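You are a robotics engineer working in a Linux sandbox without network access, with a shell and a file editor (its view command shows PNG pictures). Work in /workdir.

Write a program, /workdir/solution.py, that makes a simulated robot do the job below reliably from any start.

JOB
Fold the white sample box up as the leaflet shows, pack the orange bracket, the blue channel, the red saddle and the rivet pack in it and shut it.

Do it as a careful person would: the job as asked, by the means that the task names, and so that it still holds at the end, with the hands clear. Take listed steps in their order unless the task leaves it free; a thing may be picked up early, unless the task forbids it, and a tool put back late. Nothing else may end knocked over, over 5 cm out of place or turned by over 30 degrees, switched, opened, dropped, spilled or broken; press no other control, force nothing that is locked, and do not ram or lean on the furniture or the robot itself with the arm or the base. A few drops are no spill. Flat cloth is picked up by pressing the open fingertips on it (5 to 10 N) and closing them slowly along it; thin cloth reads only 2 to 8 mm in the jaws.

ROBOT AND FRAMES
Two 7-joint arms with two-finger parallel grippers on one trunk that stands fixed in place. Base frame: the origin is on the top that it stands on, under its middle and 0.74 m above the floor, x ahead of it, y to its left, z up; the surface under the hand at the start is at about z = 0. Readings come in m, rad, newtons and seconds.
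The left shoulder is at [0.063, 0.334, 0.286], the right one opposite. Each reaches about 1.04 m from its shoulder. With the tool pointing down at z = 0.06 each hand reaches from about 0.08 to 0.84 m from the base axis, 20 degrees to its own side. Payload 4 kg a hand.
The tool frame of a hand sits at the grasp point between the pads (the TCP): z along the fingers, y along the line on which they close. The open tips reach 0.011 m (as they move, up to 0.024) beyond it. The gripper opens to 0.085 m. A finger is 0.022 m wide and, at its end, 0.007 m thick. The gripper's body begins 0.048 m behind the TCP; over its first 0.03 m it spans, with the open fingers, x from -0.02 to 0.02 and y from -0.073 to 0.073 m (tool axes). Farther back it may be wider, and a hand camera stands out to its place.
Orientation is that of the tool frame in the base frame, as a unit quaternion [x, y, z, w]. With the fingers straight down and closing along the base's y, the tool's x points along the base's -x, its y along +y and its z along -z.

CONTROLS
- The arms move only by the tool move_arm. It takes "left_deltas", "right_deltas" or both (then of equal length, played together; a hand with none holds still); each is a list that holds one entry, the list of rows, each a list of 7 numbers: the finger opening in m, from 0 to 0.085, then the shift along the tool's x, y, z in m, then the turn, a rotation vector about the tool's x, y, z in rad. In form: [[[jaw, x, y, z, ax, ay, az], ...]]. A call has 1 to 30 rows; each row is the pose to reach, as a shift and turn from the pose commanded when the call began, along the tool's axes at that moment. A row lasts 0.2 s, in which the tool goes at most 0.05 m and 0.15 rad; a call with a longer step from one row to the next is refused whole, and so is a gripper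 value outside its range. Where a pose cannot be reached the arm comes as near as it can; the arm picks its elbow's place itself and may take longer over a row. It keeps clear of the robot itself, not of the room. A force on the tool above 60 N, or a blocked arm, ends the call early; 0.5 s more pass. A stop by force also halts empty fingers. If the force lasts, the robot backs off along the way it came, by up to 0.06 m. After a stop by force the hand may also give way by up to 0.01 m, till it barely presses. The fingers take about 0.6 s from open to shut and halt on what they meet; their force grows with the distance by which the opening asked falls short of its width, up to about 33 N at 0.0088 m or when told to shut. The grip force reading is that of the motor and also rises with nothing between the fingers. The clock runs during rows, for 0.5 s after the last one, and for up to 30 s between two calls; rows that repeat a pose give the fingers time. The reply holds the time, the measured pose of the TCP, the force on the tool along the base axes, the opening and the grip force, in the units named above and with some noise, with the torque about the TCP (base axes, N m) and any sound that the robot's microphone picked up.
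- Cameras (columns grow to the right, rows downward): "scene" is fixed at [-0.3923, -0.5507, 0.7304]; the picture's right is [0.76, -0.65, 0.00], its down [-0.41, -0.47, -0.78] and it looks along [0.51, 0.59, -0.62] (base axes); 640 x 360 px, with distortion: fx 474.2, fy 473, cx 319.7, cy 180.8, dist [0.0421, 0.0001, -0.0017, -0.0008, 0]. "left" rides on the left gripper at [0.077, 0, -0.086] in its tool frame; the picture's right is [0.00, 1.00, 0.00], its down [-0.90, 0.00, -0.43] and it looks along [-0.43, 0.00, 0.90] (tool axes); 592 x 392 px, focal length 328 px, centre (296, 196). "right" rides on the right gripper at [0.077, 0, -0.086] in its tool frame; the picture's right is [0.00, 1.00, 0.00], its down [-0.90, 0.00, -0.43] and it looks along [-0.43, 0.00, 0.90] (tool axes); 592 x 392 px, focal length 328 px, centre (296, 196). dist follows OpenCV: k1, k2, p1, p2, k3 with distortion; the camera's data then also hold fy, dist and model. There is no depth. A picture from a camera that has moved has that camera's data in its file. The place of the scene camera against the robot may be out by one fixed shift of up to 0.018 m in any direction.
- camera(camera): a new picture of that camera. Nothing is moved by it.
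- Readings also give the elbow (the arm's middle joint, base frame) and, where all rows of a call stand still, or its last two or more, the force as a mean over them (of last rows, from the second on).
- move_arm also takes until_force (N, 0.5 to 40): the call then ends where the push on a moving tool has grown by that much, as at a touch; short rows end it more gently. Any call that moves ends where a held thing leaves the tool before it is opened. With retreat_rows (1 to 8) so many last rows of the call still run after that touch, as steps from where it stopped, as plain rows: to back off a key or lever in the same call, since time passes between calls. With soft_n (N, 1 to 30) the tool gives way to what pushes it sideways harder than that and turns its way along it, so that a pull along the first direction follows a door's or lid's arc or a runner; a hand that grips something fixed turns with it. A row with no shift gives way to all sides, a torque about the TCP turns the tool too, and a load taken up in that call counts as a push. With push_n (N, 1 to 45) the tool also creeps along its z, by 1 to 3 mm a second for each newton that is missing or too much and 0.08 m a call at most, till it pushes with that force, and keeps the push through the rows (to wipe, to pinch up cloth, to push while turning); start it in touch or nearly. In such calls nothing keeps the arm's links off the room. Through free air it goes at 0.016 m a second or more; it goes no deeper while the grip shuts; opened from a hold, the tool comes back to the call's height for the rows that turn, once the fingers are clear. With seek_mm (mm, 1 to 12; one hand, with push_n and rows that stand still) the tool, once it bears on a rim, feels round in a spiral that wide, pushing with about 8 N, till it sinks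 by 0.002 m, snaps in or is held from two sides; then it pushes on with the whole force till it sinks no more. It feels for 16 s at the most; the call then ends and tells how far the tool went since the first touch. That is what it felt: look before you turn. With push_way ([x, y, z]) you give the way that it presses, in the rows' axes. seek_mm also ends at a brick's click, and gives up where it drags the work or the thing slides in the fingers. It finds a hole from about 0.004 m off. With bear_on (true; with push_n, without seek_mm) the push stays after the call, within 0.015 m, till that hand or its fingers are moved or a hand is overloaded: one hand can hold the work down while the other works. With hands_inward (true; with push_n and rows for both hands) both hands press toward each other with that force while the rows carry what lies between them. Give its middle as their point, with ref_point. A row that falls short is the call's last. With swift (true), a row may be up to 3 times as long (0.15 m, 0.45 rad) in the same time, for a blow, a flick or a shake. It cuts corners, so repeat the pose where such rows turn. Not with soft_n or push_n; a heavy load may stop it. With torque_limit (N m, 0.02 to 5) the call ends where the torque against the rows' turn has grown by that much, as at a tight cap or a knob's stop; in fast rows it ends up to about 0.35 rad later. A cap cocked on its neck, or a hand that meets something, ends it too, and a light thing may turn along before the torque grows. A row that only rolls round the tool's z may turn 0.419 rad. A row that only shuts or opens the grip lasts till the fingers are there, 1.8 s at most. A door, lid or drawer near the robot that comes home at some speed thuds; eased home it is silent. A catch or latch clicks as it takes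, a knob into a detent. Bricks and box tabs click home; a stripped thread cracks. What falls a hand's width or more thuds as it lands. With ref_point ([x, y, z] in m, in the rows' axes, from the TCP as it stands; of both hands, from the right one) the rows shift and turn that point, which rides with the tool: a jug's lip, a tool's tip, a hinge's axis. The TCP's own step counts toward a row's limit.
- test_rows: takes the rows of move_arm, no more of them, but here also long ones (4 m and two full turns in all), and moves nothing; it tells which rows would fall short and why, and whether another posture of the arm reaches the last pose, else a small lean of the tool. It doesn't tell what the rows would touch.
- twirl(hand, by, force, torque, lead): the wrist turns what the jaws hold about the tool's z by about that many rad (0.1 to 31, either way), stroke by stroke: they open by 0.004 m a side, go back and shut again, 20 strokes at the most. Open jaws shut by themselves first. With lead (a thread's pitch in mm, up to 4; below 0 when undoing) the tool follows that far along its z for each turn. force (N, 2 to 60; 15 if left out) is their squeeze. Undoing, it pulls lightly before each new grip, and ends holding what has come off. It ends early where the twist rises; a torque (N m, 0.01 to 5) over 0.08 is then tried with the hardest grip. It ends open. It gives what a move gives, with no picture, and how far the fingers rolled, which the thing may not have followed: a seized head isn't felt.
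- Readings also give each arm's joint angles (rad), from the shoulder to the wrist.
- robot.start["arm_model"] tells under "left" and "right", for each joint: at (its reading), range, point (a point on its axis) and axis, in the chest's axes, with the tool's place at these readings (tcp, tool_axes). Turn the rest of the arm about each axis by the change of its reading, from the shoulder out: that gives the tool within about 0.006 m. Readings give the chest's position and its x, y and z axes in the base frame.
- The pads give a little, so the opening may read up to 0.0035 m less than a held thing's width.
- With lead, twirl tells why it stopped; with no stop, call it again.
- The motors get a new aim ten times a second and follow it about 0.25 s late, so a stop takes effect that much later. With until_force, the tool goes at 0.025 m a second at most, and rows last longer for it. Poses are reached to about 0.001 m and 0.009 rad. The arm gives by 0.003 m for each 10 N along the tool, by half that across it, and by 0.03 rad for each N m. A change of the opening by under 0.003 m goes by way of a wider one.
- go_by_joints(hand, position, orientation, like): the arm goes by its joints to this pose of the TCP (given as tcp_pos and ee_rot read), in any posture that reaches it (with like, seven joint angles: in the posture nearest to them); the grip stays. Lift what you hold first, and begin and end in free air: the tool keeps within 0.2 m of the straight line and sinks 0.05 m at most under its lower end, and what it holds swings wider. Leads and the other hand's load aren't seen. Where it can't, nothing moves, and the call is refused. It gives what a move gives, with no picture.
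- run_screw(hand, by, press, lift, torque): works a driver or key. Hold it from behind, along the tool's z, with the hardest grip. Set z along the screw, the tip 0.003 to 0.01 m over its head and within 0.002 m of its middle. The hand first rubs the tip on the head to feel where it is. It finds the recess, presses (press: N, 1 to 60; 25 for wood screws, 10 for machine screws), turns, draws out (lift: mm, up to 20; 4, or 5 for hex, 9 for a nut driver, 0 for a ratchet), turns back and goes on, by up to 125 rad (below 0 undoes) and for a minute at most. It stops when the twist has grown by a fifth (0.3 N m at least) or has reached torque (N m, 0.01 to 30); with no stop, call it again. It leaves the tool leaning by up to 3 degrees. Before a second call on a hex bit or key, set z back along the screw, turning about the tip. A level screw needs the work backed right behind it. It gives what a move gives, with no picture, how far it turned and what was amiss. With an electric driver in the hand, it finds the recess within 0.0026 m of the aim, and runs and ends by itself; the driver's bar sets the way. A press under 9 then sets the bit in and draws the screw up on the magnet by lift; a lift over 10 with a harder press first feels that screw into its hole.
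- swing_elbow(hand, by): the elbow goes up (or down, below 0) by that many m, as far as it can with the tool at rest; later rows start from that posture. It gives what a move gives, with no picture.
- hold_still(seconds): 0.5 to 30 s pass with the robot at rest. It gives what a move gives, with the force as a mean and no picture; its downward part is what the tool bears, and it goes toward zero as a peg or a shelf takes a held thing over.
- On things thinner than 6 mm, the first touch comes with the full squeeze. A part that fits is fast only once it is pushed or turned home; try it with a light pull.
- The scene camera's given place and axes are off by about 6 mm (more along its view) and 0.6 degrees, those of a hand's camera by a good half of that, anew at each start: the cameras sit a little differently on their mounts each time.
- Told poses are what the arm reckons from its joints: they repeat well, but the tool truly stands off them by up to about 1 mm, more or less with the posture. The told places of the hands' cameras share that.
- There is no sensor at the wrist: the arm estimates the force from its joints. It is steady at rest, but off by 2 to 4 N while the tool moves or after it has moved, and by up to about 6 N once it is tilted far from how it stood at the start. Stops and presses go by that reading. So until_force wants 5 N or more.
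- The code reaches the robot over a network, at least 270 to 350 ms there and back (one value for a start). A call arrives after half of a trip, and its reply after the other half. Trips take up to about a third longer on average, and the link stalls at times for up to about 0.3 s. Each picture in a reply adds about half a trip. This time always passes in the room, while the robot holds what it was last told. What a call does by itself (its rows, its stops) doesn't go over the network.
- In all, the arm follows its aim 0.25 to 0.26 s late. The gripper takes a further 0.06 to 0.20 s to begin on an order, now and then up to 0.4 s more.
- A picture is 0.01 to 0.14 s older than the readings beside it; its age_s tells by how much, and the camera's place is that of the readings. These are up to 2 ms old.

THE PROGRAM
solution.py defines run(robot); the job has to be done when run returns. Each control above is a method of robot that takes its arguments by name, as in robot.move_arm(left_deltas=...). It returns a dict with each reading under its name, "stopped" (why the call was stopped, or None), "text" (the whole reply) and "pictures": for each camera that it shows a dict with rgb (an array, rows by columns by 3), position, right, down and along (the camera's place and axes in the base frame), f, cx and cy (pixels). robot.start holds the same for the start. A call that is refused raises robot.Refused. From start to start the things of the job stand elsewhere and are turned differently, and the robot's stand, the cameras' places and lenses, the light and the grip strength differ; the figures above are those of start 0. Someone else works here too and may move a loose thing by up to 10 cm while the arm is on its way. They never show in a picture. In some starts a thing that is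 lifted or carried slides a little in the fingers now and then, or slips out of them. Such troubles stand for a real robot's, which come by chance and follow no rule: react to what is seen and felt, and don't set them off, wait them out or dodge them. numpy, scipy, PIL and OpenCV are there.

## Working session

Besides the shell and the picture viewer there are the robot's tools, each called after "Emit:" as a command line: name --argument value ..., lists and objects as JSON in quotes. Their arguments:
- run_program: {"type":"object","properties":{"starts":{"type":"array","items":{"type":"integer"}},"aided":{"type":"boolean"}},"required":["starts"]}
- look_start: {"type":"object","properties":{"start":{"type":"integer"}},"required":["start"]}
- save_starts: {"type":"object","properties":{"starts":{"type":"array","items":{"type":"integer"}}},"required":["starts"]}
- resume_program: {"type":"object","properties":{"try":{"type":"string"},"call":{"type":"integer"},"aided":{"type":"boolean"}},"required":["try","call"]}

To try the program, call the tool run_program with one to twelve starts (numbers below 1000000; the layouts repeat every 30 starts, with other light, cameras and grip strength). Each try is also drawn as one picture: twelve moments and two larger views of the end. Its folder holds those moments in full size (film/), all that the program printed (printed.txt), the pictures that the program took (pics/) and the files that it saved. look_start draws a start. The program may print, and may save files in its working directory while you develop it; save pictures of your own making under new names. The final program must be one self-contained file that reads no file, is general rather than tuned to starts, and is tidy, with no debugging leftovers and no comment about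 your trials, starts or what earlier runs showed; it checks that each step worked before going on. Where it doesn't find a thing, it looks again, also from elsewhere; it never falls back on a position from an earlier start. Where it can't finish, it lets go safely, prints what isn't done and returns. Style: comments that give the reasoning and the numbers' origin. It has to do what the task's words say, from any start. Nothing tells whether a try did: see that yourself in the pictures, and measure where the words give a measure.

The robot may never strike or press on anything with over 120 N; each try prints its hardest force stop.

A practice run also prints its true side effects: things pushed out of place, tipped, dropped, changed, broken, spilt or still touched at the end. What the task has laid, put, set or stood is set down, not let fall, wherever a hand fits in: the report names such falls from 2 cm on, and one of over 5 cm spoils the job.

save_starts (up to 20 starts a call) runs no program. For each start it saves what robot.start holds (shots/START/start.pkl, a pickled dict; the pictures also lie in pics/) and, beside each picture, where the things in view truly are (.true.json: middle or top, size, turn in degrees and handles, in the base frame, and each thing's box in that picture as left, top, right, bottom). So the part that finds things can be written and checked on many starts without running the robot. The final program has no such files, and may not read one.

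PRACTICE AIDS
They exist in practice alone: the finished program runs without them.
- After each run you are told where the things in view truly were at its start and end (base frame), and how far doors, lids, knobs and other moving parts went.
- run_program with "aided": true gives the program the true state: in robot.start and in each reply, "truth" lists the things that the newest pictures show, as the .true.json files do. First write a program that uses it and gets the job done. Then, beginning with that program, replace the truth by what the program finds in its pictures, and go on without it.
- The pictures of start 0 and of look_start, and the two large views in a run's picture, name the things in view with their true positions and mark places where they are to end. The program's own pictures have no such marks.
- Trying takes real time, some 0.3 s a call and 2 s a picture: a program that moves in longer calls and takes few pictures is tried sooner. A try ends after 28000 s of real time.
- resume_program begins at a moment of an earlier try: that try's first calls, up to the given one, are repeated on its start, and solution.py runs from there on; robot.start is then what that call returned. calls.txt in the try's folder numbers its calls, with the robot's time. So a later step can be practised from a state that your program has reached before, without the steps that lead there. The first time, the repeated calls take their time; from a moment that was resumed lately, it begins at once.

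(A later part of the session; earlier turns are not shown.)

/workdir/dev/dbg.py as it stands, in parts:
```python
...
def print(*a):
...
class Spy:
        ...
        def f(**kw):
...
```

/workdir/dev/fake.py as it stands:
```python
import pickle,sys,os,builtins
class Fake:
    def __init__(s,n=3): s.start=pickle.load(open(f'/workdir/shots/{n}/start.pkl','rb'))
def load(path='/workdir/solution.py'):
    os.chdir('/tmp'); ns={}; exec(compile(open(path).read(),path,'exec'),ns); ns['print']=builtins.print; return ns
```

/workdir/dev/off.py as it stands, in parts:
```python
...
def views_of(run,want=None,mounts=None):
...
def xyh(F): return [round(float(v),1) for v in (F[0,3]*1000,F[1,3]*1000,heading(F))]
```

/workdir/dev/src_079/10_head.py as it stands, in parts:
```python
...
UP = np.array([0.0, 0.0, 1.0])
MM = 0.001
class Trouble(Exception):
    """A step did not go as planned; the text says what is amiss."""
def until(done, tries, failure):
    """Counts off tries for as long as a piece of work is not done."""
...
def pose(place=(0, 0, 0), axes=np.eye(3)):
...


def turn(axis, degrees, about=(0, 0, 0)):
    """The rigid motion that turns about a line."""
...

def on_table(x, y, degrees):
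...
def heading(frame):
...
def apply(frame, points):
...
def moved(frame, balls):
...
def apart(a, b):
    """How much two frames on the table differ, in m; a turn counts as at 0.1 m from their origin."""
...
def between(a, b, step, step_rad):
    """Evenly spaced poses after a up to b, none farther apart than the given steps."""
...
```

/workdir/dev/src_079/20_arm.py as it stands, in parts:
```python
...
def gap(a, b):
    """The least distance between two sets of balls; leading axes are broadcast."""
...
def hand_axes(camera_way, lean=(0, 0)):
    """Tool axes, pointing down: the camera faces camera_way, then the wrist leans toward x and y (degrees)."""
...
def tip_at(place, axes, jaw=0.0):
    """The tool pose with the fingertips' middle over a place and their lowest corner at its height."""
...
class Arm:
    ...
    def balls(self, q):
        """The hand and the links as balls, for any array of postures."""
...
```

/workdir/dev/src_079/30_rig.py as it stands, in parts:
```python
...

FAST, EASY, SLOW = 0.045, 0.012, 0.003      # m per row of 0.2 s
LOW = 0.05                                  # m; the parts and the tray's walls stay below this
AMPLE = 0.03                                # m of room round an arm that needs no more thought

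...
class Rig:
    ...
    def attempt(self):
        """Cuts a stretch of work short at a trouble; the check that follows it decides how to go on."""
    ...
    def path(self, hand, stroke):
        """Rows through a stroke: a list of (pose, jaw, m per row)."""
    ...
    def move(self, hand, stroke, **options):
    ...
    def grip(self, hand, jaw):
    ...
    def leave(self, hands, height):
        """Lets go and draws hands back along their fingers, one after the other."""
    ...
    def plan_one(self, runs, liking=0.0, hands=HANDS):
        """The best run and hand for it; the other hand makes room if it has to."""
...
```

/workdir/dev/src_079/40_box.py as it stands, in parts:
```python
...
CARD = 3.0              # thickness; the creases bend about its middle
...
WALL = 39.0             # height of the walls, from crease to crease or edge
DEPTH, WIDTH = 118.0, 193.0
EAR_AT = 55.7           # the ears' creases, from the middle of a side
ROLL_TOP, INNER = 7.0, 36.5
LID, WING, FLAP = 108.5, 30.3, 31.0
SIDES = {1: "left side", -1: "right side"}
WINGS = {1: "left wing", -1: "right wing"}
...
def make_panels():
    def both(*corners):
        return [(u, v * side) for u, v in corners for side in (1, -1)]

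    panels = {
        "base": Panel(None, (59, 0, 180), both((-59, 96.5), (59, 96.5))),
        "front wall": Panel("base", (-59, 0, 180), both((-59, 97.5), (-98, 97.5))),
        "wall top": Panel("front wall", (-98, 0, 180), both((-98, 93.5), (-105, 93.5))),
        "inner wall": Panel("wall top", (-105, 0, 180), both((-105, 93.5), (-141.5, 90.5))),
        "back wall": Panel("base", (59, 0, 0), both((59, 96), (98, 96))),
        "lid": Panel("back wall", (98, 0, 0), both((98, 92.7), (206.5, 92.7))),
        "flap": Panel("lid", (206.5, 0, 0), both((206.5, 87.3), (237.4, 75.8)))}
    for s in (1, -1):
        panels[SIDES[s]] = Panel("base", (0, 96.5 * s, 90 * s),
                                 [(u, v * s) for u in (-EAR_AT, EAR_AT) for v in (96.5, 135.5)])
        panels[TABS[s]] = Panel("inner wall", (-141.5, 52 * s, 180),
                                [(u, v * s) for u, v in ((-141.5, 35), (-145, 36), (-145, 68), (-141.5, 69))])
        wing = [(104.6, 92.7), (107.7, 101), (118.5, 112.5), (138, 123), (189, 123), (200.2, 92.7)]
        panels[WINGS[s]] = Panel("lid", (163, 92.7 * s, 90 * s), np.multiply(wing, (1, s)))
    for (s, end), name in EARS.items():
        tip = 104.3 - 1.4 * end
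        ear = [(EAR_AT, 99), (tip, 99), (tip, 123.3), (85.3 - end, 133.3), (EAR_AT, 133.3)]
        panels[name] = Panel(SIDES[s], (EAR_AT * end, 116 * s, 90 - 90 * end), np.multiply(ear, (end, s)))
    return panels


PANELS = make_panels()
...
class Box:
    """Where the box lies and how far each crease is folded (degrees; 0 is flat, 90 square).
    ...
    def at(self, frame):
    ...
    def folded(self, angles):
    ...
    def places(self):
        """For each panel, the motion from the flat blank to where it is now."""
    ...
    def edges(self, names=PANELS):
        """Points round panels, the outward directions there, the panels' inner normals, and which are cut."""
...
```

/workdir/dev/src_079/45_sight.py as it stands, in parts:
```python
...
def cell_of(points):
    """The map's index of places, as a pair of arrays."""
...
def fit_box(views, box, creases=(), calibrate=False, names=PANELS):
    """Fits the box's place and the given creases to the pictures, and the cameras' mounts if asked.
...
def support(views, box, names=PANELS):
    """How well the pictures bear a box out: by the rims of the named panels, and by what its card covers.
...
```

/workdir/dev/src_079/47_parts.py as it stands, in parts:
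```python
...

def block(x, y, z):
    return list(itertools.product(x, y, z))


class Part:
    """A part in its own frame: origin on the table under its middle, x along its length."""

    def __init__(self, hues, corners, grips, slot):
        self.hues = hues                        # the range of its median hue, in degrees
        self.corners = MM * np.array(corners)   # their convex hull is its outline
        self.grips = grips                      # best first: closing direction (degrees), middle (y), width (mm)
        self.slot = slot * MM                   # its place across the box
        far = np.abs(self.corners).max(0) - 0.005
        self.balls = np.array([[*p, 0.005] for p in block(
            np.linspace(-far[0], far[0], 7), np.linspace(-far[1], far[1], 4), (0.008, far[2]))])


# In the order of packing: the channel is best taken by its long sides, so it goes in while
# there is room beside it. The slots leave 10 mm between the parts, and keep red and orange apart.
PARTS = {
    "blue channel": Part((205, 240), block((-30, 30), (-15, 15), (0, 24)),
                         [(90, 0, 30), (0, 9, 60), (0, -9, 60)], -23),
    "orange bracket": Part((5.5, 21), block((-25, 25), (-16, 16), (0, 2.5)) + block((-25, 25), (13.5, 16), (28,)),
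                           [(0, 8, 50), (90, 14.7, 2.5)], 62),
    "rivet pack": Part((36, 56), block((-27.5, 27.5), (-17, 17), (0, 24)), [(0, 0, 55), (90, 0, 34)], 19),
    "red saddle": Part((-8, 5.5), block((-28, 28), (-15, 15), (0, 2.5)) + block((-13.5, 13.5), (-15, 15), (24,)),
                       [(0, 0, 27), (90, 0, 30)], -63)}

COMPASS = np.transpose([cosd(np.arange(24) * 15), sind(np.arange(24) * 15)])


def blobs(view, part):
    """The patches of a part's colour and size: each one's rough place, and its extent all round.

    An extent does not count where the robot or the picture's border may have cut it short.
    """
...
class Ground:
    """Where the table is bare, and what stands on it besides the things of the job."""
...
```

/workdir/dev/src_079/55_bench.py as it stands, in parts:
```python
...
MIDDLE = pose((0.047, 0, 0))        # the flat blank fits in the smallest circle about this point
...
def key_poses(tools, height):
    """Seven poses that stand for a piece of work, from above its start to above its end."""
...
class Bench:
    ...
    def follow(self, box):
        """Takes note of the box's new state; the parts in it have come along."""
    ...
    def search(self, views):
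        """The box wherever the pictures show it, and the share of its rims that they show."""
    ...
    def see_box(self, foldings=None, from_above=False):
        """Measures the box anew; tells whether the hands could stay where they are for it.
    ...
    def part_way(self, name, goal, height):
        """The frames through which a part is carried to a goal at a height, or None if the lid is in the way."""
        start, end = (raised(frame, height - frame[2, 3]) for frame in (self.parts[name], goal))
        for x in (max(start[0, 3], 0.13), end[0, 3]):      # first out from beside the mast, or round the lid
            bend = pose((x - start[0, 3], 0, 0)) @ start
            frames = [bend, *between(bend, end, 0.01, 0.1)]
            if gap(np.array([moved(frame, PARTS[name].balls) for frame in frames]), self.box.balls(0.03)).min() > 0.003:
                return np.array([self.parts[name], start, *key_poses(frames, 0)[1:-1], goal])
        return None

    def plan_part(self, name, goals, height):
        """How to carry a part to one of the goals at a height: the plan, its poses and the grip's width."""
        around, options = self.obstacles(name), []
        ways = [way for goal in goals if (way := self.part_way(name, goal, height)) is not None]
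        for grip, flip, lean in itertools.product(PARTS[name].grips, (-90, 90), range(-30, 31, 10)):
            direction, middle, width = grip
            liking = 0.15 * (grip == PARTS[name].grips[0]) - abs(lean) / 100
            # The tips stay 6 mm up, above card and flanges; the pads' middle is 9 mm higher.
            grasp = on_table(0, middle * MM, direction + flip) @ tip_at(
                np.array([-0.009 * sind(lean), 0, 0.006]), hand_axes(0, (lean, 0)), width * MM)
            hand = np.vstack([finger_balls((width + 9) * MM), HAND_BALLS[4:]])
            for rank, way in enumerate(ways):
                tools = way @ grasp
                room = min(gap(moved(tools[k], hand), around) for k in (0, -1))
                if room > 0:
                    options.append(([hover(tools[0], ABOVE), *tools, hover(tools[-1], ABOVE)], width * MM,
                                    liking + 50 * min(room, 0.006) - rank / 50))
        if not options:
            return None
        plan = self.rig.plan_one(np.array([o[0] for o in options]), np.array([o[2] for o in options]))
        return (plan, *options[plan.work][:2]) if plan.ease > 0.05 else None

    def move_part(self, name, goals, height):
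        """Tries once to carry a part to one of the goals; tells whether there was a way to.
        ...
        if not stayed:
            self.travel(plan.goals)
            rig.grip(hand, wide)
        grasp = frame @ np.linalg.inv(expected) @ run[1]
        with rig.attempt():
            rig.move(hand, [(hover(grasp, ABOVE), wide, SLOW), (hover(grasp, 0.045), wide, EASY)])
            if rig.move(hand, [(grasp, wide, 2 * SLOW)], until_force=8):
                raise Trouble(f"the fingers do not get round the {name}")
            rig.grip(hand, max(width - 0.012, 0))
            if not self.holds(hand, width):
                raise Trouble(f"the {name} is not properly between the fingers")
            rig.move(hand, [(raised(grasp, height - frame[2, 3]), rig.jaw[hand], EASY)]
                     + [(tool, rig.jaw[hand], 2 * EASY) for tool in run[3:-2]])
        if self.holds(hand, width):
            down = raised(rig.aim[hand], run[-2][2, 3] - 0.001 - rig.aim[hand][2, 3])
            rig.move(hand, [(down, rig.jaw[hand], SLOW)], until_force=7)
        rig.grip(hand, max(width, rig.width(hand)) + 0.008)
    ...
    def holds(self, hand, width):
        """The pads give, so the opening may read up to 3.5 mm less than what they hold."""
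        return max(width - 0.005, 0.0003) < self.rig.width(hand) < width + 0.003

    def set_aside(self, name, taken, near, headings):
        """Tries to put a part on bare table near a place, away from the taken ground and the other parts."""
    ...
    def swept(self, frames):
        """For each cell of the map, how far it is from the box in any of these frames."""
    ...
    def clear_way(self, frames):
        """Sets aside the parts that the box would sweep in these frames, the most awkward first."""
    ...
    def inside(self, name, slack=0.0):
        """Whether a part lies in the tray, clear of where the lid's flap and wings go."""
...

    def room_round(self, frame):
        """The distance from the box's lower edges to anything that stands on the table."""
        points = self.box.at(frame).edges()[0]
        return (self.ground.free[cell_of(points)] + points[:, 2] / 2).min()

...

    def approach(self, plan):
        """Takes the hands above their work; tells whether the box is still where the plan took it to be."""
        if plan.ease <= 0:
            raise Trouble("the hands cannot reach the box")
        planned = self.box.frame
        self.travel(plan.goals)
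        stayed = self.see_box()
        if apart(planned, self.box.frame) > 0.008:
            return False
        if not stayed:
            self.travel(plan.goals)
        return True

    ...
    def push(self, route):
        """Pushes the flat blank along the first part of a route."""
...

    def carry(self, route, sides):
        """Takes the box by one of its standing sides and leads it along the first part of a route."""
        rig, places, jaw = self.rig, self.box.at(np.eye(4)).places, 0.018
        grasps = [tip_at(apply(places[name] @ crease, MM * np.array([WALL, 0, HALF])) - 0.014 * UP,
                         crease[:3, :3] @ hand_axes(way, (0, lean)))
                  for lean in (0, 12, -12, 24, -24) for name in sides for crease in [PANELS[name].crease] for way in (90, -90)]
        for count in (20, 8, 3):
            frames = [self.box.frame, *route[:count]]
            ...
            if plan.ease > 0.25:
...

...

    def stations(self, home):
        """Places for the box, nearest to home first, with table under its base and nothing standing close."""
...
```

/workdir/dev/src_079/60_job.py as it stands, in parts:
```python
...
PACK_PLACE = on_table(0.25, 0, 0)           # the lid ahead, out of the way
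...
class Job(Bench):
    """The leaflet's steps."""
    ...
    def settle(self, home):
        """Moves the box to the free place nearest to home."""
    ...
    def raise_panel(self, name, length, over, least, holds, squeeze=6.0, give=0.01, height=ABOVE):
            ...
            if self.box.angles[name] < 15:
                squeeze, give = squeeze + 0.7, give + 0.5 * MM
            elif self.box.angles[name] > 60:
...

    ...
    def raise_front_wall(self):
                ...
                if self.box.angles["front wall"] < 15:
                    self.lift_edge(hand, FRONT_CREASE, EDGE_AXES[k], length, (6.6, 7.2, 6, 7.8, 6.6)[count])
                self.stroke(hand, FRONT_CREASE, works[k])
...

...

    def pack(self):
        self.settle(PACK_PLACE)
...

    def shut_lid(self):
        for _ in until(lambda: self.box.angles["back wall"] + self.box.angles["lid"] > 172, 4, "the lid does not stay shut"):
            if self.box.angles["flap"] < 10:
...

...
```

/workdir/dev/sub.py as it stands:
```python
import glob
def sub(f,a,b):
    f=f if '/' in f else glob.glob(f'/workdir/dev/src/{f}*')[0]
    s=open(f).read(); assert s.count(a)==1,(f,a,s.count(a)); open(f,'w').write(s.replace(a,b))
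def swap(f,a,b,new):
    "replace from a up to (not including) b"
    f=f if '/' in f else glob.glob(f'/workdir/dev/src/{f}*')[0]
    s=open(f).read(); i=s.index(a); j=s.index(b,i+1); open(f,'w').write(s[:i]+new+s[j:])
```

```bash
cd /workdir && sed -n '/^SIDES/,$p' runs/079_start75/log.txt | grep -v " blu \| riv \| ora \| red " | sed 's/ t[0-9]* box//; s/ s[01]\.[0-9]*//' | cut -c1-90 | paste -sd'|' | fold -w 4000; echo; sed -n '/^PACK/,$p' runs/079_start81/log.txt | cut -c1-100 | head -14; grep -E " (ora|riv) " runs/079_start81/log.txt
```

```text
SIDES|   [145 move_arm] stopped in row 13 (left hand): the force on the tool changed by as much |#155 148,-2,-179 e-0.9+0.3-0.2|#160 175,86,-180 e-1.0-0.2-0.2|#164 175,85,-180 e-1.1+0.2-0.1|#169 189,117,-180 e-1.4+0.5-0.0|#173 189,117,-180 e-1.1+0.8+0.0|#183 192,119,-180 e-1.2+0.5-0.0 LS=82/83 LB=-19/-20 LF=-19/-20|#186 192,120,-180 e-1.2+0.3-0.1|#194 152,35,-155 e-1.2+0.4-0.0|   plan r ease 0.43 w2 h18|#199 152,36,-155 e-0.8-1.0-0.1|#209 153,34,-155 e-0.8-0.9-0.1|   plan r ease 0.42 w2 h18|#213 153,34,-155 e-0.7-0.9-0.1|#223 154,33,-155 e-0.9-1.0-0.2|   plan r ease 0.40 w2 h18|#227 154,33,-155 e-0.9-0.9-0.3|#237 157,31,-155 e-0.8-0.9-0.2 RS=3/4|   plan r ease 0.36 w2 h18|#241 157,31,-155 e-0.7-0.8-0.3|#251 159,28,-155 e-0.8-0.3-0.1 RS=81/82 RB=-10/-10 RF=-11/-10|EARS|   plan r ease 0.33 w12 h72|#256 159,27,-155 e-0.8+0.7+0.1|#265 161,29,-155 e-0.7+0.9+0.0 LB=87/87|#269 162,29,-155 e-1.3+1.2-0.1|#277 151,-5,180 e-1.8+0.6-0.1|#282 150,-6,180 e-1.3+1.2-0.1|#291 152,-3,-180 e-0.9+1.4+0.0 LS=84/84 LF=86/86|#295 152,-2,-180 e-0.9+0.7-0.2|#303 232,76,-155 e-1.2+1.3-0.3|#309 232,77,-155 e-0.9-0.1-0.2|#318 233,77,-155 e-0.5+0.2-0.3 RB=84/85|   plan r ease 0.36 w20 h119|#324 233,77,-155 e-0.8+0.3+0.0|#333 230,76,-155 e-1.0-0.9-0.0 RF=88/88|FRONT|#338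 231,76,-155 e-1.2+0.1-0.0|#352 229,75,-155 e-0.6+0.2+0.1 FW=45/45 WT=1/2|ROLL|#356 229,73,-156 e-0.7+1.8-0.2|#364 211,55,180 e-1.6+1.3+0.1|#370 211,56,180 e-0.8-0.3-0.2|#384 210,57,180 e-0.9-0.3-0.3 FW=37/36 WT=2/6 IW=42/39|   [405 move_arm] stopped in row 13 (left hand): the force on the tool changed by as much |#413 209,56,180 e+0.4+0.4-0.1|#421 290,135,180 e+0.5+0.5+0.5|   plan l ease 0.56 w0 h20|#426 291,135,180 e-0.6+0.2+0.4|   plan r ease 0.02 w1 hNone|   [437 move_arm] heard: click,click|#443 294,139,179 e-2.6+0.6-0.4 FW=90/89 WT=90/82 IW=90/96 LS=90/89 RS=90/89 LB=84/87 LF=90|BACK|   plan l ease 0.49 w4 hNone|#448 291,138,180 e+0.5+0.9-0.0|#456 192,-60,90 e+1.1-1.0-0.1|   plan l ease 0.40 w2 hNone|#460 192,-61,90 e-0.8-1.6+0.2|#468 192,19,65 e-0.9-1.4-0.0|#473 191,20,65 e-0.7-0.8+0.0|#482 191,19,65 tilt44 e-1.1-0.8+0.0 BW=45/0|WINGS|#486 191,20,65 tilt45 e+0.7-0.6+0.2|#496 191,21,65 tilt45 e+1.0-0.6-0.1 BW=46/44|#500 191,21,65 tilt45 e+0.6-0.4-0.0|#510 191,21,65 tilt45 e+0.2-0.6-0.1 LW=91/90|#514 191,21,65 tilt44 e+0.3-0.4-0.5|   press r 0.01 [-3.3, -6.6, 20.3]|#524 191,22,65 tilt44 e+0.4-0.2-0.6|#528 191,22,65 tilt44 e+0.3-0.4-0.6|   press r 0.0105 [-1.8, -6.8, 21.0]|#538 190,24,65 tilt44 e+0.4-0.2-0.4 RW=0/2|#542 190,24,65 tilt44 e+0.3-0.1-0.4 BW=44/44|   press r 0.011 [-3.8, -7.6, 22.2]|#552 189,26,65 tilt44 e+0.4-0.0-0.2 RW=90/90|#556 191,25,66 tilt43 e-0.5-2.1+0.3|#564 232,-60,116 tilt43 e-1.0-1.6+0.4|#569 230,-60,115 tilt43 e-0.5+0.7-0.1|#579 231,-60,115 tilt43 e-0.6+0.2+0.1|#583 230,-60,115 tilt43 e-0.4+0.3-0.0|#593 232,-60,115 tilt43 e-0.2+0.0+0.2 FL=-1/2|#597 231,-60,115 tilt43 e-0.2+0.2-0.1|#607 232,-62,115 tilt43 e-0.8+0.2-0.0 FL=48/51|#610 232,-61,116 tilt44 e+0.4-0.6+0.2|#614 232,-60,115 e-0.7-0.6+0.1|PACK|#619 232,-59,116 e-0.3-1.5+0.8 BW=46/43|#627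 211,-60,98 e+1.1-0.6-0.1|Trouble: the hands cannot reach the box|#640 212,-62,99 e-1.7-1.0+0.2 BW=43/43|Trouble: the hands cannot reach the box|#652 211,-62,99 e-1.6-0.9+0.2|Trouble: the hands cannot reach the box|FAILED

PACK
#426 t1224 box 234,-64,91 s0.79 e-1.7-0.4-0.2 BW=45/43
#434 t1240 box 231,-0,-0 s0.85 e-0.2-0.4-0.0 BW=39/43
#439 t1256 blu 213,-378,-143 e[0,1] 1 
#448 t1278 blu 234,-22,-1 e[0,2] -1 
#450 t1278 box 232,0,0 s0.87 e+0.8+0.1+0.2 BW=44/43
Trouble: the hands cannot get at the orange bracket
#463 t1304 box 232,0,0 s0.83 e+0.1-0.1+0.3 BW=42/43
Trouble: the hands cannot get at the orange bracket
#475 t1324 box 231,1,-0 s0.84 e-0.0+0.1+0.3
Trouble: the hands cannot get at the orange bracket
FAILED
#26 t99 ora 188,-193,-172 e[1,1] -0 
#26 t99 riv 10,-140,-42 e[1,0] 3 
#30 t116 riv 10,-139,-46 e[1,1] -1 
#39 t135 riv 213,-283,-43 e[0,2] -1 
#59 t187 ora 236,-281,-130 e[0,0] 2 
```

```bash
cd /workdir && cat > v/lift9.py <<'E'
import glob,sys,re,pickle,numpy as np
rows={}
for d in sorted(g for a in sys.argv[1:] for g in glob.glob('runs/'+a+'*')):
    if d[-2:] in('42','51'): continue
    L=[(int(l[1:].split()[0]),l) for l in open(d+'/log.txt') if l.startswith('#')]
    C={c[0]:c for c in pickle.load(open(d+'/calls.pkl','rb'))}
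    seq=iter(['LS','RS','FW','LW','RW','FL']); cur=next(seq); k=0
    for l in open(d+'/log2.txt'):
        if l.split()[3]!='n5': continue
        n=int(l[1:].split()[0]); v=[eval(x) for x in re.findall(r'[eF](\[.*?\])',l)]
        nxt=next(x for m,x in L if m>n); m=re.search(cur+r'=-?\d+/(\d+)',nxt); ok=bool(m and int(m[1])>25)
        h={'l':'left','r':'right'}[l.split()[2]]; o='left' if h=='right' else 'right'
        sl=np.linalg.norm(np.subtract(C[n][3][o+'_tcp_pos'],C[n-1][3][o+'_tcp_pos'])[:2])*1000
        rows.setdefault(cur.replace('LS','RS').replace('LW','RW'),[]).append(f"{'+' if ok else '-'}{d[-2:]}{cur[0]}{k} e{v[0][0]:.1f} z{v[0][2]:.1f} F{v[1][0]:.0f},{v[1][2]:.0f} H{v[2][2]:.0f} s{sl:.1f}"); k+=1
        if ok: cur=next(seq,'');k=0
for k,r in rows.items():
    print(k,len(r)); print(' | '.join(x for x in r if x[0]=='-')); print(' | '.join([x for x in r if x[0]=='+'][::(3 if k[0]=='R' else 1)]))
E
python3 v/lift9.py 078 079
```

```text
RS 49
-45R0 e3.9 z0.8 F6,-1 H27 s0.1 | -45R1 e4.9 z0.9 F5,-2 H28 s0.0 | -75R0 e4.0 z1.1 F6,1 H26 s0.1 | -75R1 e4.7 z0.9 F7,1 H27 s0.1 | -75R2 e5.0 z1.3 F8,-1 H27 s0.4
+30L0 e4.9 z-0.3 F12,2 H26 s0.0 | +32R0 e4.4 z-0.2 F11,3 H29 s0.0 | +37L0 e5.4 z-0.2 F12,2 H27 s0.0 | +38R0 e4.4 z-0.1 F11,4 H28 s0.0 | +41L0 e5.7 z-0.1 F14,4 H28 s0.0 | +45R2 e4.9 z1.2 F7,-1 H29 s0.1 | +58L0 e4.8 z-0.5 F13,2 H28 s0.0 | +33R0 e6.2 z-0.2 F14,2 H30 s0.1 | +39L0 e5.4 z-0.3 F13,4 H28 s0.1 | +44R0 e4.7 z-0.5 F10,0 H29 s0.0 | +52L0 e5.5 z-0.2 F14,3 H29 s0.0 | +53R0 e4.9 z-0.3 F10,3 H27 s0.0 | +57L0 e4.9 z-0.4 F13,4 H29 s0.0 | +72R0 e6.0 z-0.3 F12,4 H31 s0.1 | +81L0 e5.2 z-0.2 F13,4 H27 s0.0
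FW 36
-38F0 e5.3 z1.4 F6,-1 H29 s0.1 | -38F1 e6.2 z1.2 F8,-1 H30 s0.1 | -40F0 e5.6 z1.0 F8,1 H31 s0.1 | -40F1 e6.5 z1.4 F10,3 H31 s0.1 | -45F0 e5.9 z1.0 F10,0 H22 s1.5 | -39F0 e5.3 z-0.2 F17,1 H27 s0.5 | -39F1 e5.7 z0.1 F17,1 H27 s0.9 | -56F0 e6.3 z0.4 F16,1 H29 s0.8 | -56F1 e6.3 z-0.1 F18,1 H31 s1.5 | -57F0 e5.6 z1.5 F7,-0 H31 s0.1 | -57F1 e6.2 z1.8 F9,-0 H28 s0.2 | -81F0 e5.1 z-0.1 F15,3 H28 s0.3 | -81F1 e5.7 z-0.3 F15,0 H30 s0.5 | -81F2 e4.7 z-0.4 F14,1 H28 s0.1
+30F0 e5.0 z1.0 F8,-1 H29 s0.1 | +32F0 e6.0 z0.6 F10,-0 H25 s0.1 | +34F0 e5.7 z1.2 F10,-2 H28 s0.1 | +37F0 e5.7 z1.3 F7,-1 H28 s0.1 | +38F2 e4.5 z1.8 F7,-0 H30 s0.1 | +40F2 e5.0 z1.0 F7,3 H30 s0.1 | +41F0 e6.4 z1.1 F6,-2 H27 s0.1 | +45F1 e6.4 z1.3 F12,1 H21 s1.8 | +46F0 e5.4 z0.8 F10,0 H29 s0.1 | +58F0 e6.9 z1.0 F9,0 H28 s0.1 | +33F0 e6.3 z0.9 F9,-0 H27 s0.2 | +36F0 e5.5 z0.7 F8,1 H31 s0.1 | +39F2 e5.0 z0.3 F12,1 H27 s0.3 | +44F0 e6.1 z1.3 F10,1 H30 s0.1 | +50F0 e6.5 z1.1 F9,2 H31 s0.1 | +52F0 e5.8 z0.4 F10,1 H28 s0.1 | +53F0 e5.4 z0.9 F8,-3 H26 s0.1 | +56F2 e5.2 z0.0 F14,1 H31 s1.0 | +57F2 e4.8 z1.6 F7,0 H30 s0.1 | +72F0 e5.4 z-0.2 F16,0 H31 s0.5 | +75F0 e5.4 z0.7 F8,-0 H26 s0.2 | +81F3 e5.3 z0.9 F15,1 H29 s0.4
RW 48
-52R0 e5.5 z1.3 F10,-0 H22 s0.1 | -72L0 e4.5 z-0.5 F8,-1 H30 s0.0 | -72R0 e5.0 z0.6 F8,1 H22 s0.1 | -75L0 e5.1 z0.3 F7,1 H28 s0.0 | -75R0 e3.9 z0.7 F4,-2 H21 s0.0 | -75R1 e4.0 z0.6 F6,0 H20 s0.2
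+30L0 e4.9 z0.4 F11,1 H26 s0.1 | +32R0 e5.1 z1.0 F8,-1 H23 s0.0 | +37L0 e5.2 z-0.1 F10,-1 H29 s0.1 | +38R0 e4.9 z1.2 F9,-1 H24 s0.1 | +41L0 e4.4 z0.2 F8,2 H27 s0.1 | +46R0 e4.7 z0.7 F8,2 H24 s0.1 | +33L0 e5.0 z0.3 F10,1 H28 s0.0 | +36R0 e5.2 z1.0 F8,0 H25 s0.1 | +44L0 e4.4 z0.4 F7,0 H25 s0.0 | +50R0 e5.2 z1.3 F10,2 H23 s0.0 | +53L0 e4.8 z0.1 F8,-0 H27 s0.0 | +56R0 e5.0 z1.2 F11,1 H23 s0.1 | +72L1 e5.3 z-0.3 F8,0 H30 s0.0 | +75R2 e4.7 z0.8 F4,0 H22 s0.6
FL 30
-30F0 e6.1 z-0.1 F14,2 H30 s0.0 | -40F0 e5.3 z-0.1 F12,4 H30 s0.1 | -50F0 e4.9 z1.1 F7,-0 H40 s0.0 | -50F1 e5.9 z1.1 F8,-0 H42 s0.0 | -52F0 e5.8 z1.2 F7,1 H35 s0.0 | -52F1 e6.3 z1.1 F6,0 H38 s0.0 | -53F0 e4.5 z1.5 F8,-1 H35 s0.0 | -75F0 e5.8 z0.9 F9,0 H37 s0.0 | -75F1 e6.4 z1.8 F10,1 H38 s0.1
+30F1 e6.5 z-0.3 F15,3 H30 s0.1 | +32F0 e5.7 z0.1 F15,1 H31 s0.1 | +34F0 e5.8 z-0.1 F15,3 H30 s0.1 | +37F0 e6.9 z0.0 F18,4 H29 s0.0 | +38F0 e4.9 z-0.4 F12,3 H28 s0.1 | +40F1 e5.3 z-0.2 F12,4 H33 s0.1 | +41F0 e6.4 z0.1 F15,1 H29 s0.1 | +46F0 e5.5 z0.0 F16,4 H29 s0.1 | +58F0 e6.3 z0.0 F16,3 H29 s0.0 | +33F0 e6.9 z-0.2 F17,4 H29 s0.1 | +36F0 e7.2 z-0.1 F21,3 H30 s0.0 | +39F0 e6.8 z-0.2 F13,1 H28 s0.1 | +44F0 e5.7 z-0.3 F11,3 H28 s0.1 | +50F2 e6.3 z1.5 F9,-1 H41 s0.1 | +52F2 e7.0 z1.1 F7,-0 H38 s0.1 | +53F1 e4.9 z0.5 F9,-3 H38 s0.0 | +56F0 e6.1 z0.1 F16,6 H28 s0.1 | +57F0 e6.1 z0.3 F17,3 H31 s0.5 | +72F0 e6.5 z0.0 F18,3 H32 s0.0 | +75F2 e7.5 z1.7 F11,-0 H38 s0.1 | +81F0 e5.5 z-0.2 F12,2 H30 s0.0
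```

```bash
cd /workdir && grep -B2 -A6 "properly" runs/079_start36/log.txt | cut -c1-100; sed -n '/^SHUT/,$p' runs/079_start52/log.txt | cut -c1-120; tail -14 runs/079_start52/log2.txt | cut -c1-90; tail -7 runs/079_start53/log2.txt | cut -c1-90; grep -B3 SOUGHT runs/079_start72/log.txt
```

```text
#34 t121 ora 210,119,-97 e[0,1] -1 
   holds False 0.05 0.038
Broke off a try: the orange bracket is not properly between the fingers
   holds False 0.05 0.038
#41 t133 ora 247,187,-96 e[-2,0] -1 
#45 t148 ora 250,187,-93 e[1,0] 2 
#54 t166 ora 245,263,-104 e[3,2] -6 
#59 t180 riv 293,76,-96 e[-1,-1] 1 
   [64 move_arm] stopped in row 13 (left hand): the force on the tool changed by as much as was aske
SHUT
#554 t1494 box 252,0,-0 s0.82 e-0.8+0.1-0.1
#562 t1511 box 221,-84,105 s0.87 e-0.6-0.9+0.1
   plan l ease 0.45 w2 h1
#567 t1530 box 220,-83,105 s0.89  BW=43/43
#585 t1578 box 219,-84,105 s0.80 e+0.1+1.2+0.2 BW=89/43 LID=83/93 FL=90/88 RB=84/90
   plan l ease 0.45 w2 h1
#589 t1601 box 222,-84,105 s0.79 e-0.4-1.7+0.3 BW=108/90 LID=72/93
#606 t1645 box 218,-84,105 s0.76 e+0.4+1.2+0.2 BW=84/90 LID=95/94 FL=90/85
#608 t1645 box 219,-85,105 s0.80 e-0.4+1.3+0.3 LW=90/91 RW=90/91
END
#571 t1544 l n17 e[0.4, -0.1, 1.3] F[1.3, -0.2, 4.0] other F[-3.9, -1.1, 17.5] split[ 0.2 
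#572 t1546 r n2 e[0.1, -0.2, -0.0] F[-2.7, -1.0, 0.4] other F[-0.3, -0.0, 4.0] split[-0.2 
#573 t1548 l n1 e[-0.3, 0.3, 0.9] F[-1.1, -0.6, 3.5] other F[-2.4, -1.1, 0.1] split[ 0.2 -
#574 t1551 r n6 e[-1.4, -0.3, -0.2] F[-5.9, -2.1, 0.9] other F[1.7, -1.0, 6.6] split[-0.2 
#575 t1553 l n2 e[0.9, 0.3, 6.6] F[3.0, -0.5, 17.8] other F[-9.0, -1.6, -4.1] split[ 0.2 -
#576 t1555 r n1 e[-0.3, -0.2, 0.5] F[-1.1, -0.9, 0.7] other F[-0.7, 0.5, 4.6] split[-0.2  
#577 t1556 l n1 e[-0.1, 0.3, 1.7] F[-0.4, 0.6, 5.8] other F[-0.8, -1.2, 1.3] split[ 0.2 -0
#592 t1613 l n17 e[0.3, 0.1, -0.2] F[-0.6, -0.3, -0.5] other F[-3.1, -0.7, 17.3] split[0.4
#593 t1615 r n2 e[-0.1, 0.3, 0.4] F[-1.6, -1.1, 0.7] other F[-0.8, -0.4, -0.8] split[-0.4 
#594 t1616 l n1 e[-0.6, -0.1, 0.1] F[-1.2, -0.5, 0.0] other F[-1.6, -0.8, 0.9] split[0.4 0
#595 t1619 r n3 e[-0.3, 0.4, -0.2] F[-1.5, -2.6, -1.0] other F[-1.1, -0.4, -0.4] split[-0.
#596 t1621 l n2 e[0.6, -0.3, -0.7] F[-1.8, -0.8, 0.4] other F[-1.1, -2.1, -1.2] split[0.4 
#597 t1623 r n1 e[-0.2, -0.3, -0.1] F[-1.7, -2.1, -0.8] other F[-2.0, -1.0, 0.2] split[-0.
#598 t1624 l n1 e[-0.4, 0.3, 1.4] F[-2.3, -0.9, 4.1] other F[-1.4, -1.8, -0.8] split[0.4 0
#559 t1511 l n17 e[-0.2, 0.2, 1.0] F[1.0, 0.2, 4.1] other F[-3.5, 2.7, 14.9] split[0.4 0. 
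#560 t1514 r n2 e[0.5, -0.0, -0.0] F[1.2, 0.6, -1.7] other F[0.6, -0.8, 3.2] split[-0.4 -0
#561 t1515 l n1 e[0.1, 0.4, 1.3] F[0.7, -0.1, 4.3] other F[0.9, 0.4, -1.5] split[0.4 0. ]
#562 t1518 r n6 e[-1.8, -0.2, -0.2] F[-3.2, 1.1, -4.6] other F[3.8, 0.0, 7.0] split[-0.4 -
#563 t1520 l n2 e[0.9, 0.6, 6.6] F[7.1, 1.6, 17.7] other F[-5.7, -0.3, -2.4] split[0.4 0. 
#564 t1522 r n1 e[-0.1, 0.5, 0.4] F[1.0, 1.5, -0.9] other F[1.5, 0.8, 3.7] split[-0.4 -0. 
#565 t1524 l n1 e[-0.0, 0.2, 1.2] F[1.8, 0.2, 5.3] other F[0.6, 1.5, -1.2] split[0.4 0. ]
#409 t1154 riv 242,-188,134 e[-1,-1] -1 
   [414 move_arm] stopped in row 14 (left hand): the force on the tool changed by as much as was asked; the commanded pose now lies on the row's line,as far along as the tool got
#418 t1174 riv 213,16,179 e[0,-3] -1 
#429 t1209 BOX SOUGHT 194,142,-9 s0.80 e-2.9-1.5-0.3
```

```bash
cd /workdir && cat v/show.py; for d in runs/078_* runs/079_*; do sed -n '/^SHUT/,$p' $d/log.txt | grep -o "BW=[0-9]*/[0-9]* LID=[0-9]*/[0-9]*" | head -1; done | paste -sd'|'; python3 v/show.py 079_start52 585
```

```text
import sys; sys.path.insert(0,'/workdir/dev')
from off import *
# usage: show.py RUN log# ...  (two pictures before each log number with the fitted box)
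run=sys.argv[1]; S,G=pickle.load(open(f'/workdir/runs/{run}/states.pkl','rb')); ims=[]
base=int(os.environ.get('BASE',0))
for n in map(int,sys.argv[2:]):
    s=S[n]; box=Box(s['frame'],s['angles'])
    ims+=[draw(v,box) for v in views_of(run,(n-1-base,n-base),s['mounts'])]
sheet(ims,2,float(os.environ.get('K',0.75)))
BW=86/90 LID=94/92|BW=86/43 LID=94/93|BW=87/90 LID=94/93|BW=86/43 LID=94/92|BW=88/89 LID=85/93|BW=86/89 LID=93/92|BW=84/43 LID=97/93|BW=91/43 LID=82/92|BW=85/43 LID=98/92|BW=85/43 LID=93/93|BW=87/43 LID=94/92|BW=87/89 LID=93/93|BW=87/43 LID=94/93|BW=87/43 LID=93/93|BW=81/43 LID=98/92|BW=89/43 LID=83/93|BW=81/89 LID=98/93|BW=85/43 LID=94/92|BW=86/90 LID=93/92|BW=89/42 LID=94/92
```

View /workdir/v/a.png

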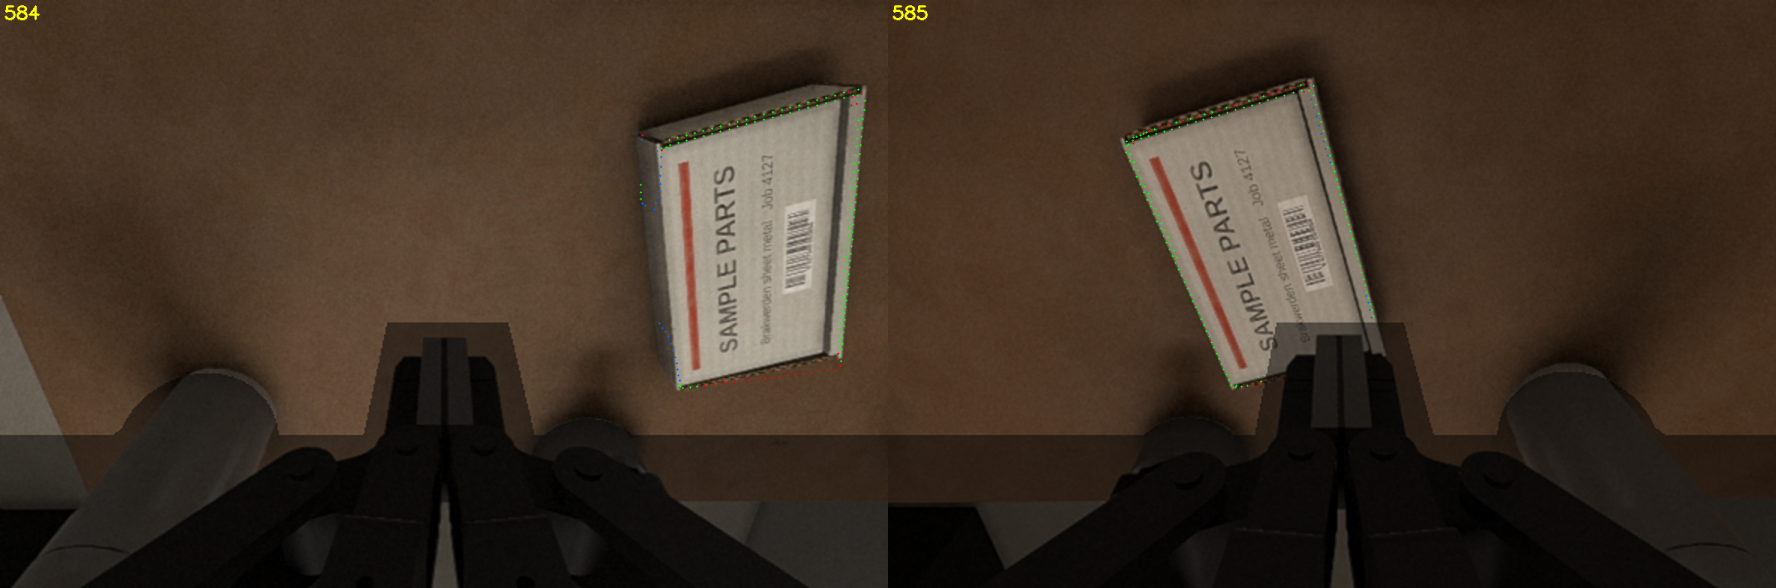

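```bash
cd /workdir && cat > v/shut9.py <<'E'
import sys; sys.path.insert(0,'/workdir/dev')
from off import *
import re
for run in sys.argv[1:]:
    L=open(f'runs/{run}/log.txt').read().split('SHUT')[1]; ns=[int(m) for m in re.findall(r'#(\d+)',L)]; n=int(re.search(r'#(\d+).*LID=[89]',L)[1]); p=ns[ns.index(n)-1]
    S,G=pickle.load(open(f'/workdir/runs/{run}/states.pkl','rb')); s=S[p]; V=views_of(run,range(p+1,n+1),s['mounts'])[-4:]
    box=Box(s['frame'],s['angles'],s['split']); e=S[n]; out=[run,round(support(V,Box(e['frame'],e['angles'],e['split'])))]
    for b,l in ((89.5,92.5),(90,90),(84,96),(90,84)):
        t=box.folded({'back wall':b,'lid':l,'flap':90}); f,sh=fit_box(V,t,['back wall','lid','flap']); out.append((round(support(V,t,['back wall','lid','flap',*WINGS.values()])),round(f.angles['back wall']),round(f.angles['lid']),round(support(V,f)),round(float(sh),2)))
    print(*out)
E
python3 v/shut9.py 079_start52 078_start38 078_start46 079_start53 079_start33
```

```text
079_start52 3987 (2873, 86, 97, 3851, 0.76) (2981, 86, 95, 3844, 0.76) (2974, 86, 101, 3795, 0.74) (2723, 89, 83, 3983, 0.8)
078_start38 4219 (2963, 87, 96, 3792, 0.69) (2993, 88, 93, 3910, 0.71) (3256, 87, 100, 3810, 0.69) (3035, 88, 85, 4209, 0.76)
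078_start46 4189 (3161, 87, 96, 4096, 0.77) (3295, 87, 93, 4210, 0.79) (2968, 87, 100, 4147, 0.78) (3080, 91, 82, 4186, 0.81)
079_start53 3918 (2937, 87, 96, 3650, 0.71) (3044, 87, 94, 3718, 0.72) (3116, 81, 97, 3922, 0.75) (2991, 88, 83, 3632, 0.73)
079_start33 4174 (3012, 87, 96, 4104, 0.78) (3132, 87, 93, 4231, 0.8) (2913, 87, 100, 4128, 0.78) (2759, 90, 82, 3800, 0.75)
```

```bash
cd /workdir && python3 - <<'E'
import sys,re; sys.path.insert(0,'dev')
from sub import *
swap('47','def block(x, y, z):','COMPASS = ','''def block(x, y, z):
    return list(itertools.product(x, y, z))


def filling(spans):
    """Small balls that fill a block."""
    radius = min(np.ptp(spans, axis=1).min() / 2, 5)
    rows = (np.linspace(low + radius, high - radius, int((high - low) / 9) + 1) for low, high in spans)
    return [(*place, radius) for place in block(*rows)]


class Part:
    """A part as blocks (mm) in its own frame: origin on the table under its middle, x along its length."""

    def __init__(self, hues, blocks, grips, slot):
        self.hues = hues            # the range of its median hue, in degrees
        self.grips = grips          # best first: closing direction (degrees), middle (y), width (mm)
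        self.slot = pose(MM * np.array([4, slot, CARD]))      # its place in the box
        self.corners = MM * np.vstack([block(*spans) for spans in blocks])
        self.balls = MM * np.vstack([filling(spans) for spans in blocks])


# In the order of packing: the channel is best taken by its long sides, so it goes in while
# there is room beside it. The slots leave 10 mm between the parts, and keep red and orange apart.
PARTS = {
    "blue channel": Part((205, 240), [((-30, 30), (-15, 15), (0, 24))],
                         [(90, 0, 30), (0, 9, 60), (0, -9, 60)], -23),
    "orange bracket": Part((5.5, 21), [((-25, 25), (-16, 16), (0, 2.5)), ((-25, 25), (13.5, 16), (0, 28))],
                           [(0, 8, 50), (90, 14.7, 2.5)], 62),
    "rivet pack": Part((36, 56), [((-27.5, 27.5), (-17, 17), (0, 24))],
                       [(0, 0, 55), (90, 0, 34)], 19),
    "red saddle": Part((-8, 5.5), [((-28, 28), (-15, 15), (0, 2.5)), ((-13.5, 13.5), (-15, 15), (0, 24))],
                       [(0, 0, 27), (90, 0, 30)], -63)}

''')
sub('55','''self.box.balls(0.03)).min() > 0.003:''','''self.box.balls(0.03)).min() > 0.002:''')
sub('55','''        ways = [way for goal in goals if (way''','''        goals = [goal for goal in goals if gap(moved(goal, PARTS[name].balls), around) > 0.003]
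        ways = [way for goal in goals if (way''')
sub('55','''        """The pads give, so the opening may read up to 3.5 mm less than what they hold."""
        return max(width - 0.005, 0.0003) <''','''        """The pads give by up to 3.5 mm, and a part that has fallen on its side is 6 mm narrower."""
        return max(width - 0.0095, 0.0003) <''')
sub('55','rig.grip(hand, max(width - 0.012, 0))','rig.grip(hand, max(width - 0.015, 0))')
swap('55','    def room_round(','    def approach(','''    def room_round(self, frame, shifts=np.zeros(3)):
        """The distance from the box's lower edges to anything that stands on the table, for each shift."""
        points = self.box.at(frame).edges()[0] + shifts[..., None, :]
        return (self.ground.free[cell_of(points)] + points[..., 2] / 2).min(-1)

    def route(self, goal):
        """Frames from the box's place to the goal, which swerve as gently as keeps 10 mm of room."""
        frames = between(self.box.frame @ MIDDLE, goal @ MIDDLE, 0.012, 0.1) @ np.linalg.inv(MIDDLE)
        shifts = MM * np.array(block(range(-40, 41, 5), range(-80, 81, 10), [0]))
        swerves, straight = ((shifts[:, None] - shifts) ** 2).sum(2), len(shifts) // 2
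        costs, routes = swerves[straight], [[]] * len(shifts)      # the best way to each shift of the next frame
        for frame in frames[:-1]:
            onward = swerves + costs + 30 * np.maximum(0.01 - self.room_round(frame, shifts), 0) ** 2
            onward += 0.01 * swerves[straight]
            costs, routes = onward.min(1), [routes[k] + [pose(shifts[k]) @ frame] for k in onward.argmin(1)]
        return routes[straight] + [goal]

''')
swap('55','    def carry(','    def stations(','''    def carry(self, route, walls):
        """Takes the box by a standing wall (name, thickness in mm) and leads it along the first part of a route."""
        rig, grips = self.rig, []
        for lean, (name, thick), way in itertools.product((0, 12, -12, 24, -24), walls, (90, -90)):
            crease = PANELS[name].crease
            top = apply(self.box.at(np.eye(4)).places[name] @ crease, MM * np.array([WALL, 0, thick / 2]))
            grips.append((tip_at(top - 0.014 * UP, crease[:3, :3] @ hand_axes(way, (0, lean))), thick))
        liking = np.linspace(0, -0.2, len(grips)) - [0.4 * (thick > CARD) for _, thick in grips]
        for count in (20, 8, 3):
            frames = [self.box.frame, *route[:count]]
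            plan = rig.plan_one(np.array([key_poses(frames @ grasp, 0.12) for grasp, _ in grips]), liking)
            if plan.ease > 0.25:
                break
        if self.approach(plan):
            hand, (grasp, thick) = plan.hand, grips[plan.work]
            jaw, first = min(thick + 15, 22) * MM, self.box.frame @ grasp
            with rig.attempt():
                rig.grip(hand, jaw)
                rig.move(hand, [(first @ pose(-0.025 * UP), jaw, EASY), (first, jaw, 2 * SLOW)])
                rig.grip(hand, (thick - CARD) * MM)
                rig.move(hand, [(frame @ grasp, rig.jaw[hand], EASY) for frame in frames[1:]])
            frame = rig.aim[hand] @ np.linalg.inv(grasp)
            self.follow(self.box.at(on_table(*frame[:2, 3], heading(frame))))
            rig.grip(hand, jaw)
            rig.leave([hand], 0.12)
            self.see_box()

    def shift(self, goal):
        """Brings the box to another place on the table."""
        walls = [(name, CARD) for name in SIDES.values() if self.box.angles[name] > 70]
        if self.box.angles["wall top"] > 80:      # rolled in and locked
            walls.append(("front wall", ROLL_TOP + CARD))
        for _ in until(lambda: apart(self.box.frame, goal) < 0.012, 20, "the box does not follow the hands"):
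            route = self.route(goal)
            self.clear_way(route)
            if walls:
                self.carry(route, walls)
            else:
                self.push(route)

''')
swap('60','    def pack(self):','            self.see_box()\n            if all(map','''    def put_in(self, name, owners):
        """Tries once to put a part in the slot of one of these parts; tells whether there was a way to."""
        slots = [self.box.frame @ PARTS[owner].slot @ turn(UP, flip) for owner in owners for flip in (0, 180)]
        return min(apart(self.parts[name], slot) for slot in slots) > 0.008 and self.move_part(name, slots, 0.048)

    def work_toward_packing(self, name):
        """Packs a part, or else puts right what lies in its slot, or else turns it as it is to lie."""
        near = self.parts[name][:3, 3] * [0, 0.8, 0] + [0.3, 0, 0]
        headings = heading(self.box.frame) + np.array([0, 180, 45, -45, 135, -135])
        return (self.put_in(name, [name]) or any(self.put_in(n, [n]) for n in PARTS if self.inside(n, 0.015))
                or self.put_in(name, PARTS) or self.set_aside(name, self.swept([self.box.frame]), near, headings))

    def pack(self):
        self.settle(PACK_PLACE)
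        for _ in until(lambda: all(map(self.inside, PARTS)), 20, "the parts do not stay in the box"):
            if apart(self.box.frame, self.station) > 0.04:
                self.shift(self.station)
            missing = [name for name in PARTS if not self.inside(name)]
            if not any(map(self.work_toward_packing, missing)):
                raise Trouble(f"the hands cannot get at the {missing[0]}")
''')
sub('60','''        for _ in until(lambda: self.box.angles["back wall"] + self.box.angles["lid"] > 172, 4, "the lid does not stay shut"):''','''        def shut():
            """The pictures tell the lid's slope to 10 degrees; unless its flap is in, it is 17 or more short."""
            return self.box.angles["back wall"] + self.box.angles["lid"] > 170

        for _ in until(shut, 4, "the lid does not stay shut"):''')
sub('60','squeeze + 0.7, give','squeeze + 1, give')
sub('60','(6.6, 7.2, 6, 7.8, 6.6)[count]','(6.2, 5.6, 6.8, 5.2, 7.6)[count]')
sub('30','FAST, EASY, SLOW = 0.045, 0.012, 0.003      # m per row of 0.2 s\nLOW = 0.05                                  # m; the parts and the tray\'s walls stay below this\nAMPLE = 0.03                                #','EASY, SLOW = 0.012, 0.003      # m per row of 0.2 s\nLOW = 0.05                     # m; the parts and the tray\'s walls stay below this\nAMPLE = 0.03                   #')
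sub('40','DEPTH, WIDTH = 118.0, 193.0\n','')
E
cat > v/chk9.py <<'E'
import sys; sys.path.insert(0,'/workdir/dev')
from off import *
def job(run,n):
    S,G=pickle.load(open(f'/workdir/runs/{run}/states.pkl','rb')); s=S[n]; J=Job(Fake(3))
    J.box=Box(s['frame'],s['angles']); J.parts=dict(s['parts']); J.ground=Ground.__new__(Ground); J.ground.__dict__.update(G); J.rig.room=J.ground.balls; J.rig.walls[:,1]=np.add(G['ends'],(-.135,.135)); J.station=s['station']; J.home=s['home']; return J
if __name__=='__main__':
    J=job('079_start81',450)
    for n in PARTS:
        c=J.plan_part(n,[J.box.frame@PARTS[n].slot@turn(UP,f) for f in(0,180)],.048); print(n,len(PARTS[n].balls),c and (c[0].ease,c[2]))
    for n,g in ((295,(.23,.08,-155)),(269,(.15,0,180)),(413,(.29,.14,180)),(448,(.19,-.06,90)),(619,None),(627,None)):
        J=job('079_start75',n); g=on_table(*g) if g else J.station; t=time.time(); R=J.route(g); print(n,round(time.time()-t,2),[(*np.round(xyh(f)).astype(int).tolist(),round(1000*float(J.room_round(f)))) for f in R][::2])
        J.approach=lambda p:print('  plan',p.hand,p.ease,p.work); J.carry(R,[('left side',3),('right side',3),('front wall',10)][:2+(n>440)])
E
python3 v/chk9.py
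```

```text
blue channel 84 (np.float64(1.0), 0.03)
orange bracket 48 None
rivet pack 84 None
red saddle 76 (np.float64(0.5803009867668152), 0.027)
295 0.11 [(151, 7, -177, 17), (149, 26, -172, 17), (166, 54, -166, 10), (203, 62, -161, 13), (230, 80, -155, 24)]
  plan left 1.0 0
269 0.06 [(145, 23, -160, 9), (146, 12, -170, 17), (150, 0, 180, 21)]
  plan left 1.0 0
413 0.12 [(217, 65, 180, 19), (233, 82, 180, 10), (249, 98, 180, 16), (266, 115, 180, 27), (282, 132, 180, 42)]
  plan left 1.0 1
448 0.23 [(287, 124, 174, 29), (274, 96, 163, 14), (263, 69, 152, 27), (242, 42, 140, 34), (218, 17, 129, 26), (194, -7, 118, 11), (194, -30, 107, 17), (193, -50, 96, 26)]
  plan left 0.5528171236316364 14
619 0.33 [(205, -60, 110, 10), (206, -60, 99, 14), (201, -59, 88, 17), (197, -57, 77, 13), (192, -52, 66, 12), (189, -46, 55, 14), (196, -39, 44, 12), (205, -30, 33, 12), (205, -21, 22, 17), (207, -10, 11, 25), (210, 0, 0, 32)]
  plan left 0.6536881128946941 23
627 0.28 [(209, -59, 93, 13), (201, -57, 82, 13), (194, -54, 71, 13), (191, -49, 60, 12), (195, -42, 49, 12), (200, -34, 38, 12), (201, -25, 27, 17), (203, -15, 16, 23), (207, -5, 6, 27)]
  plan left 0.36304978032906854 4
```

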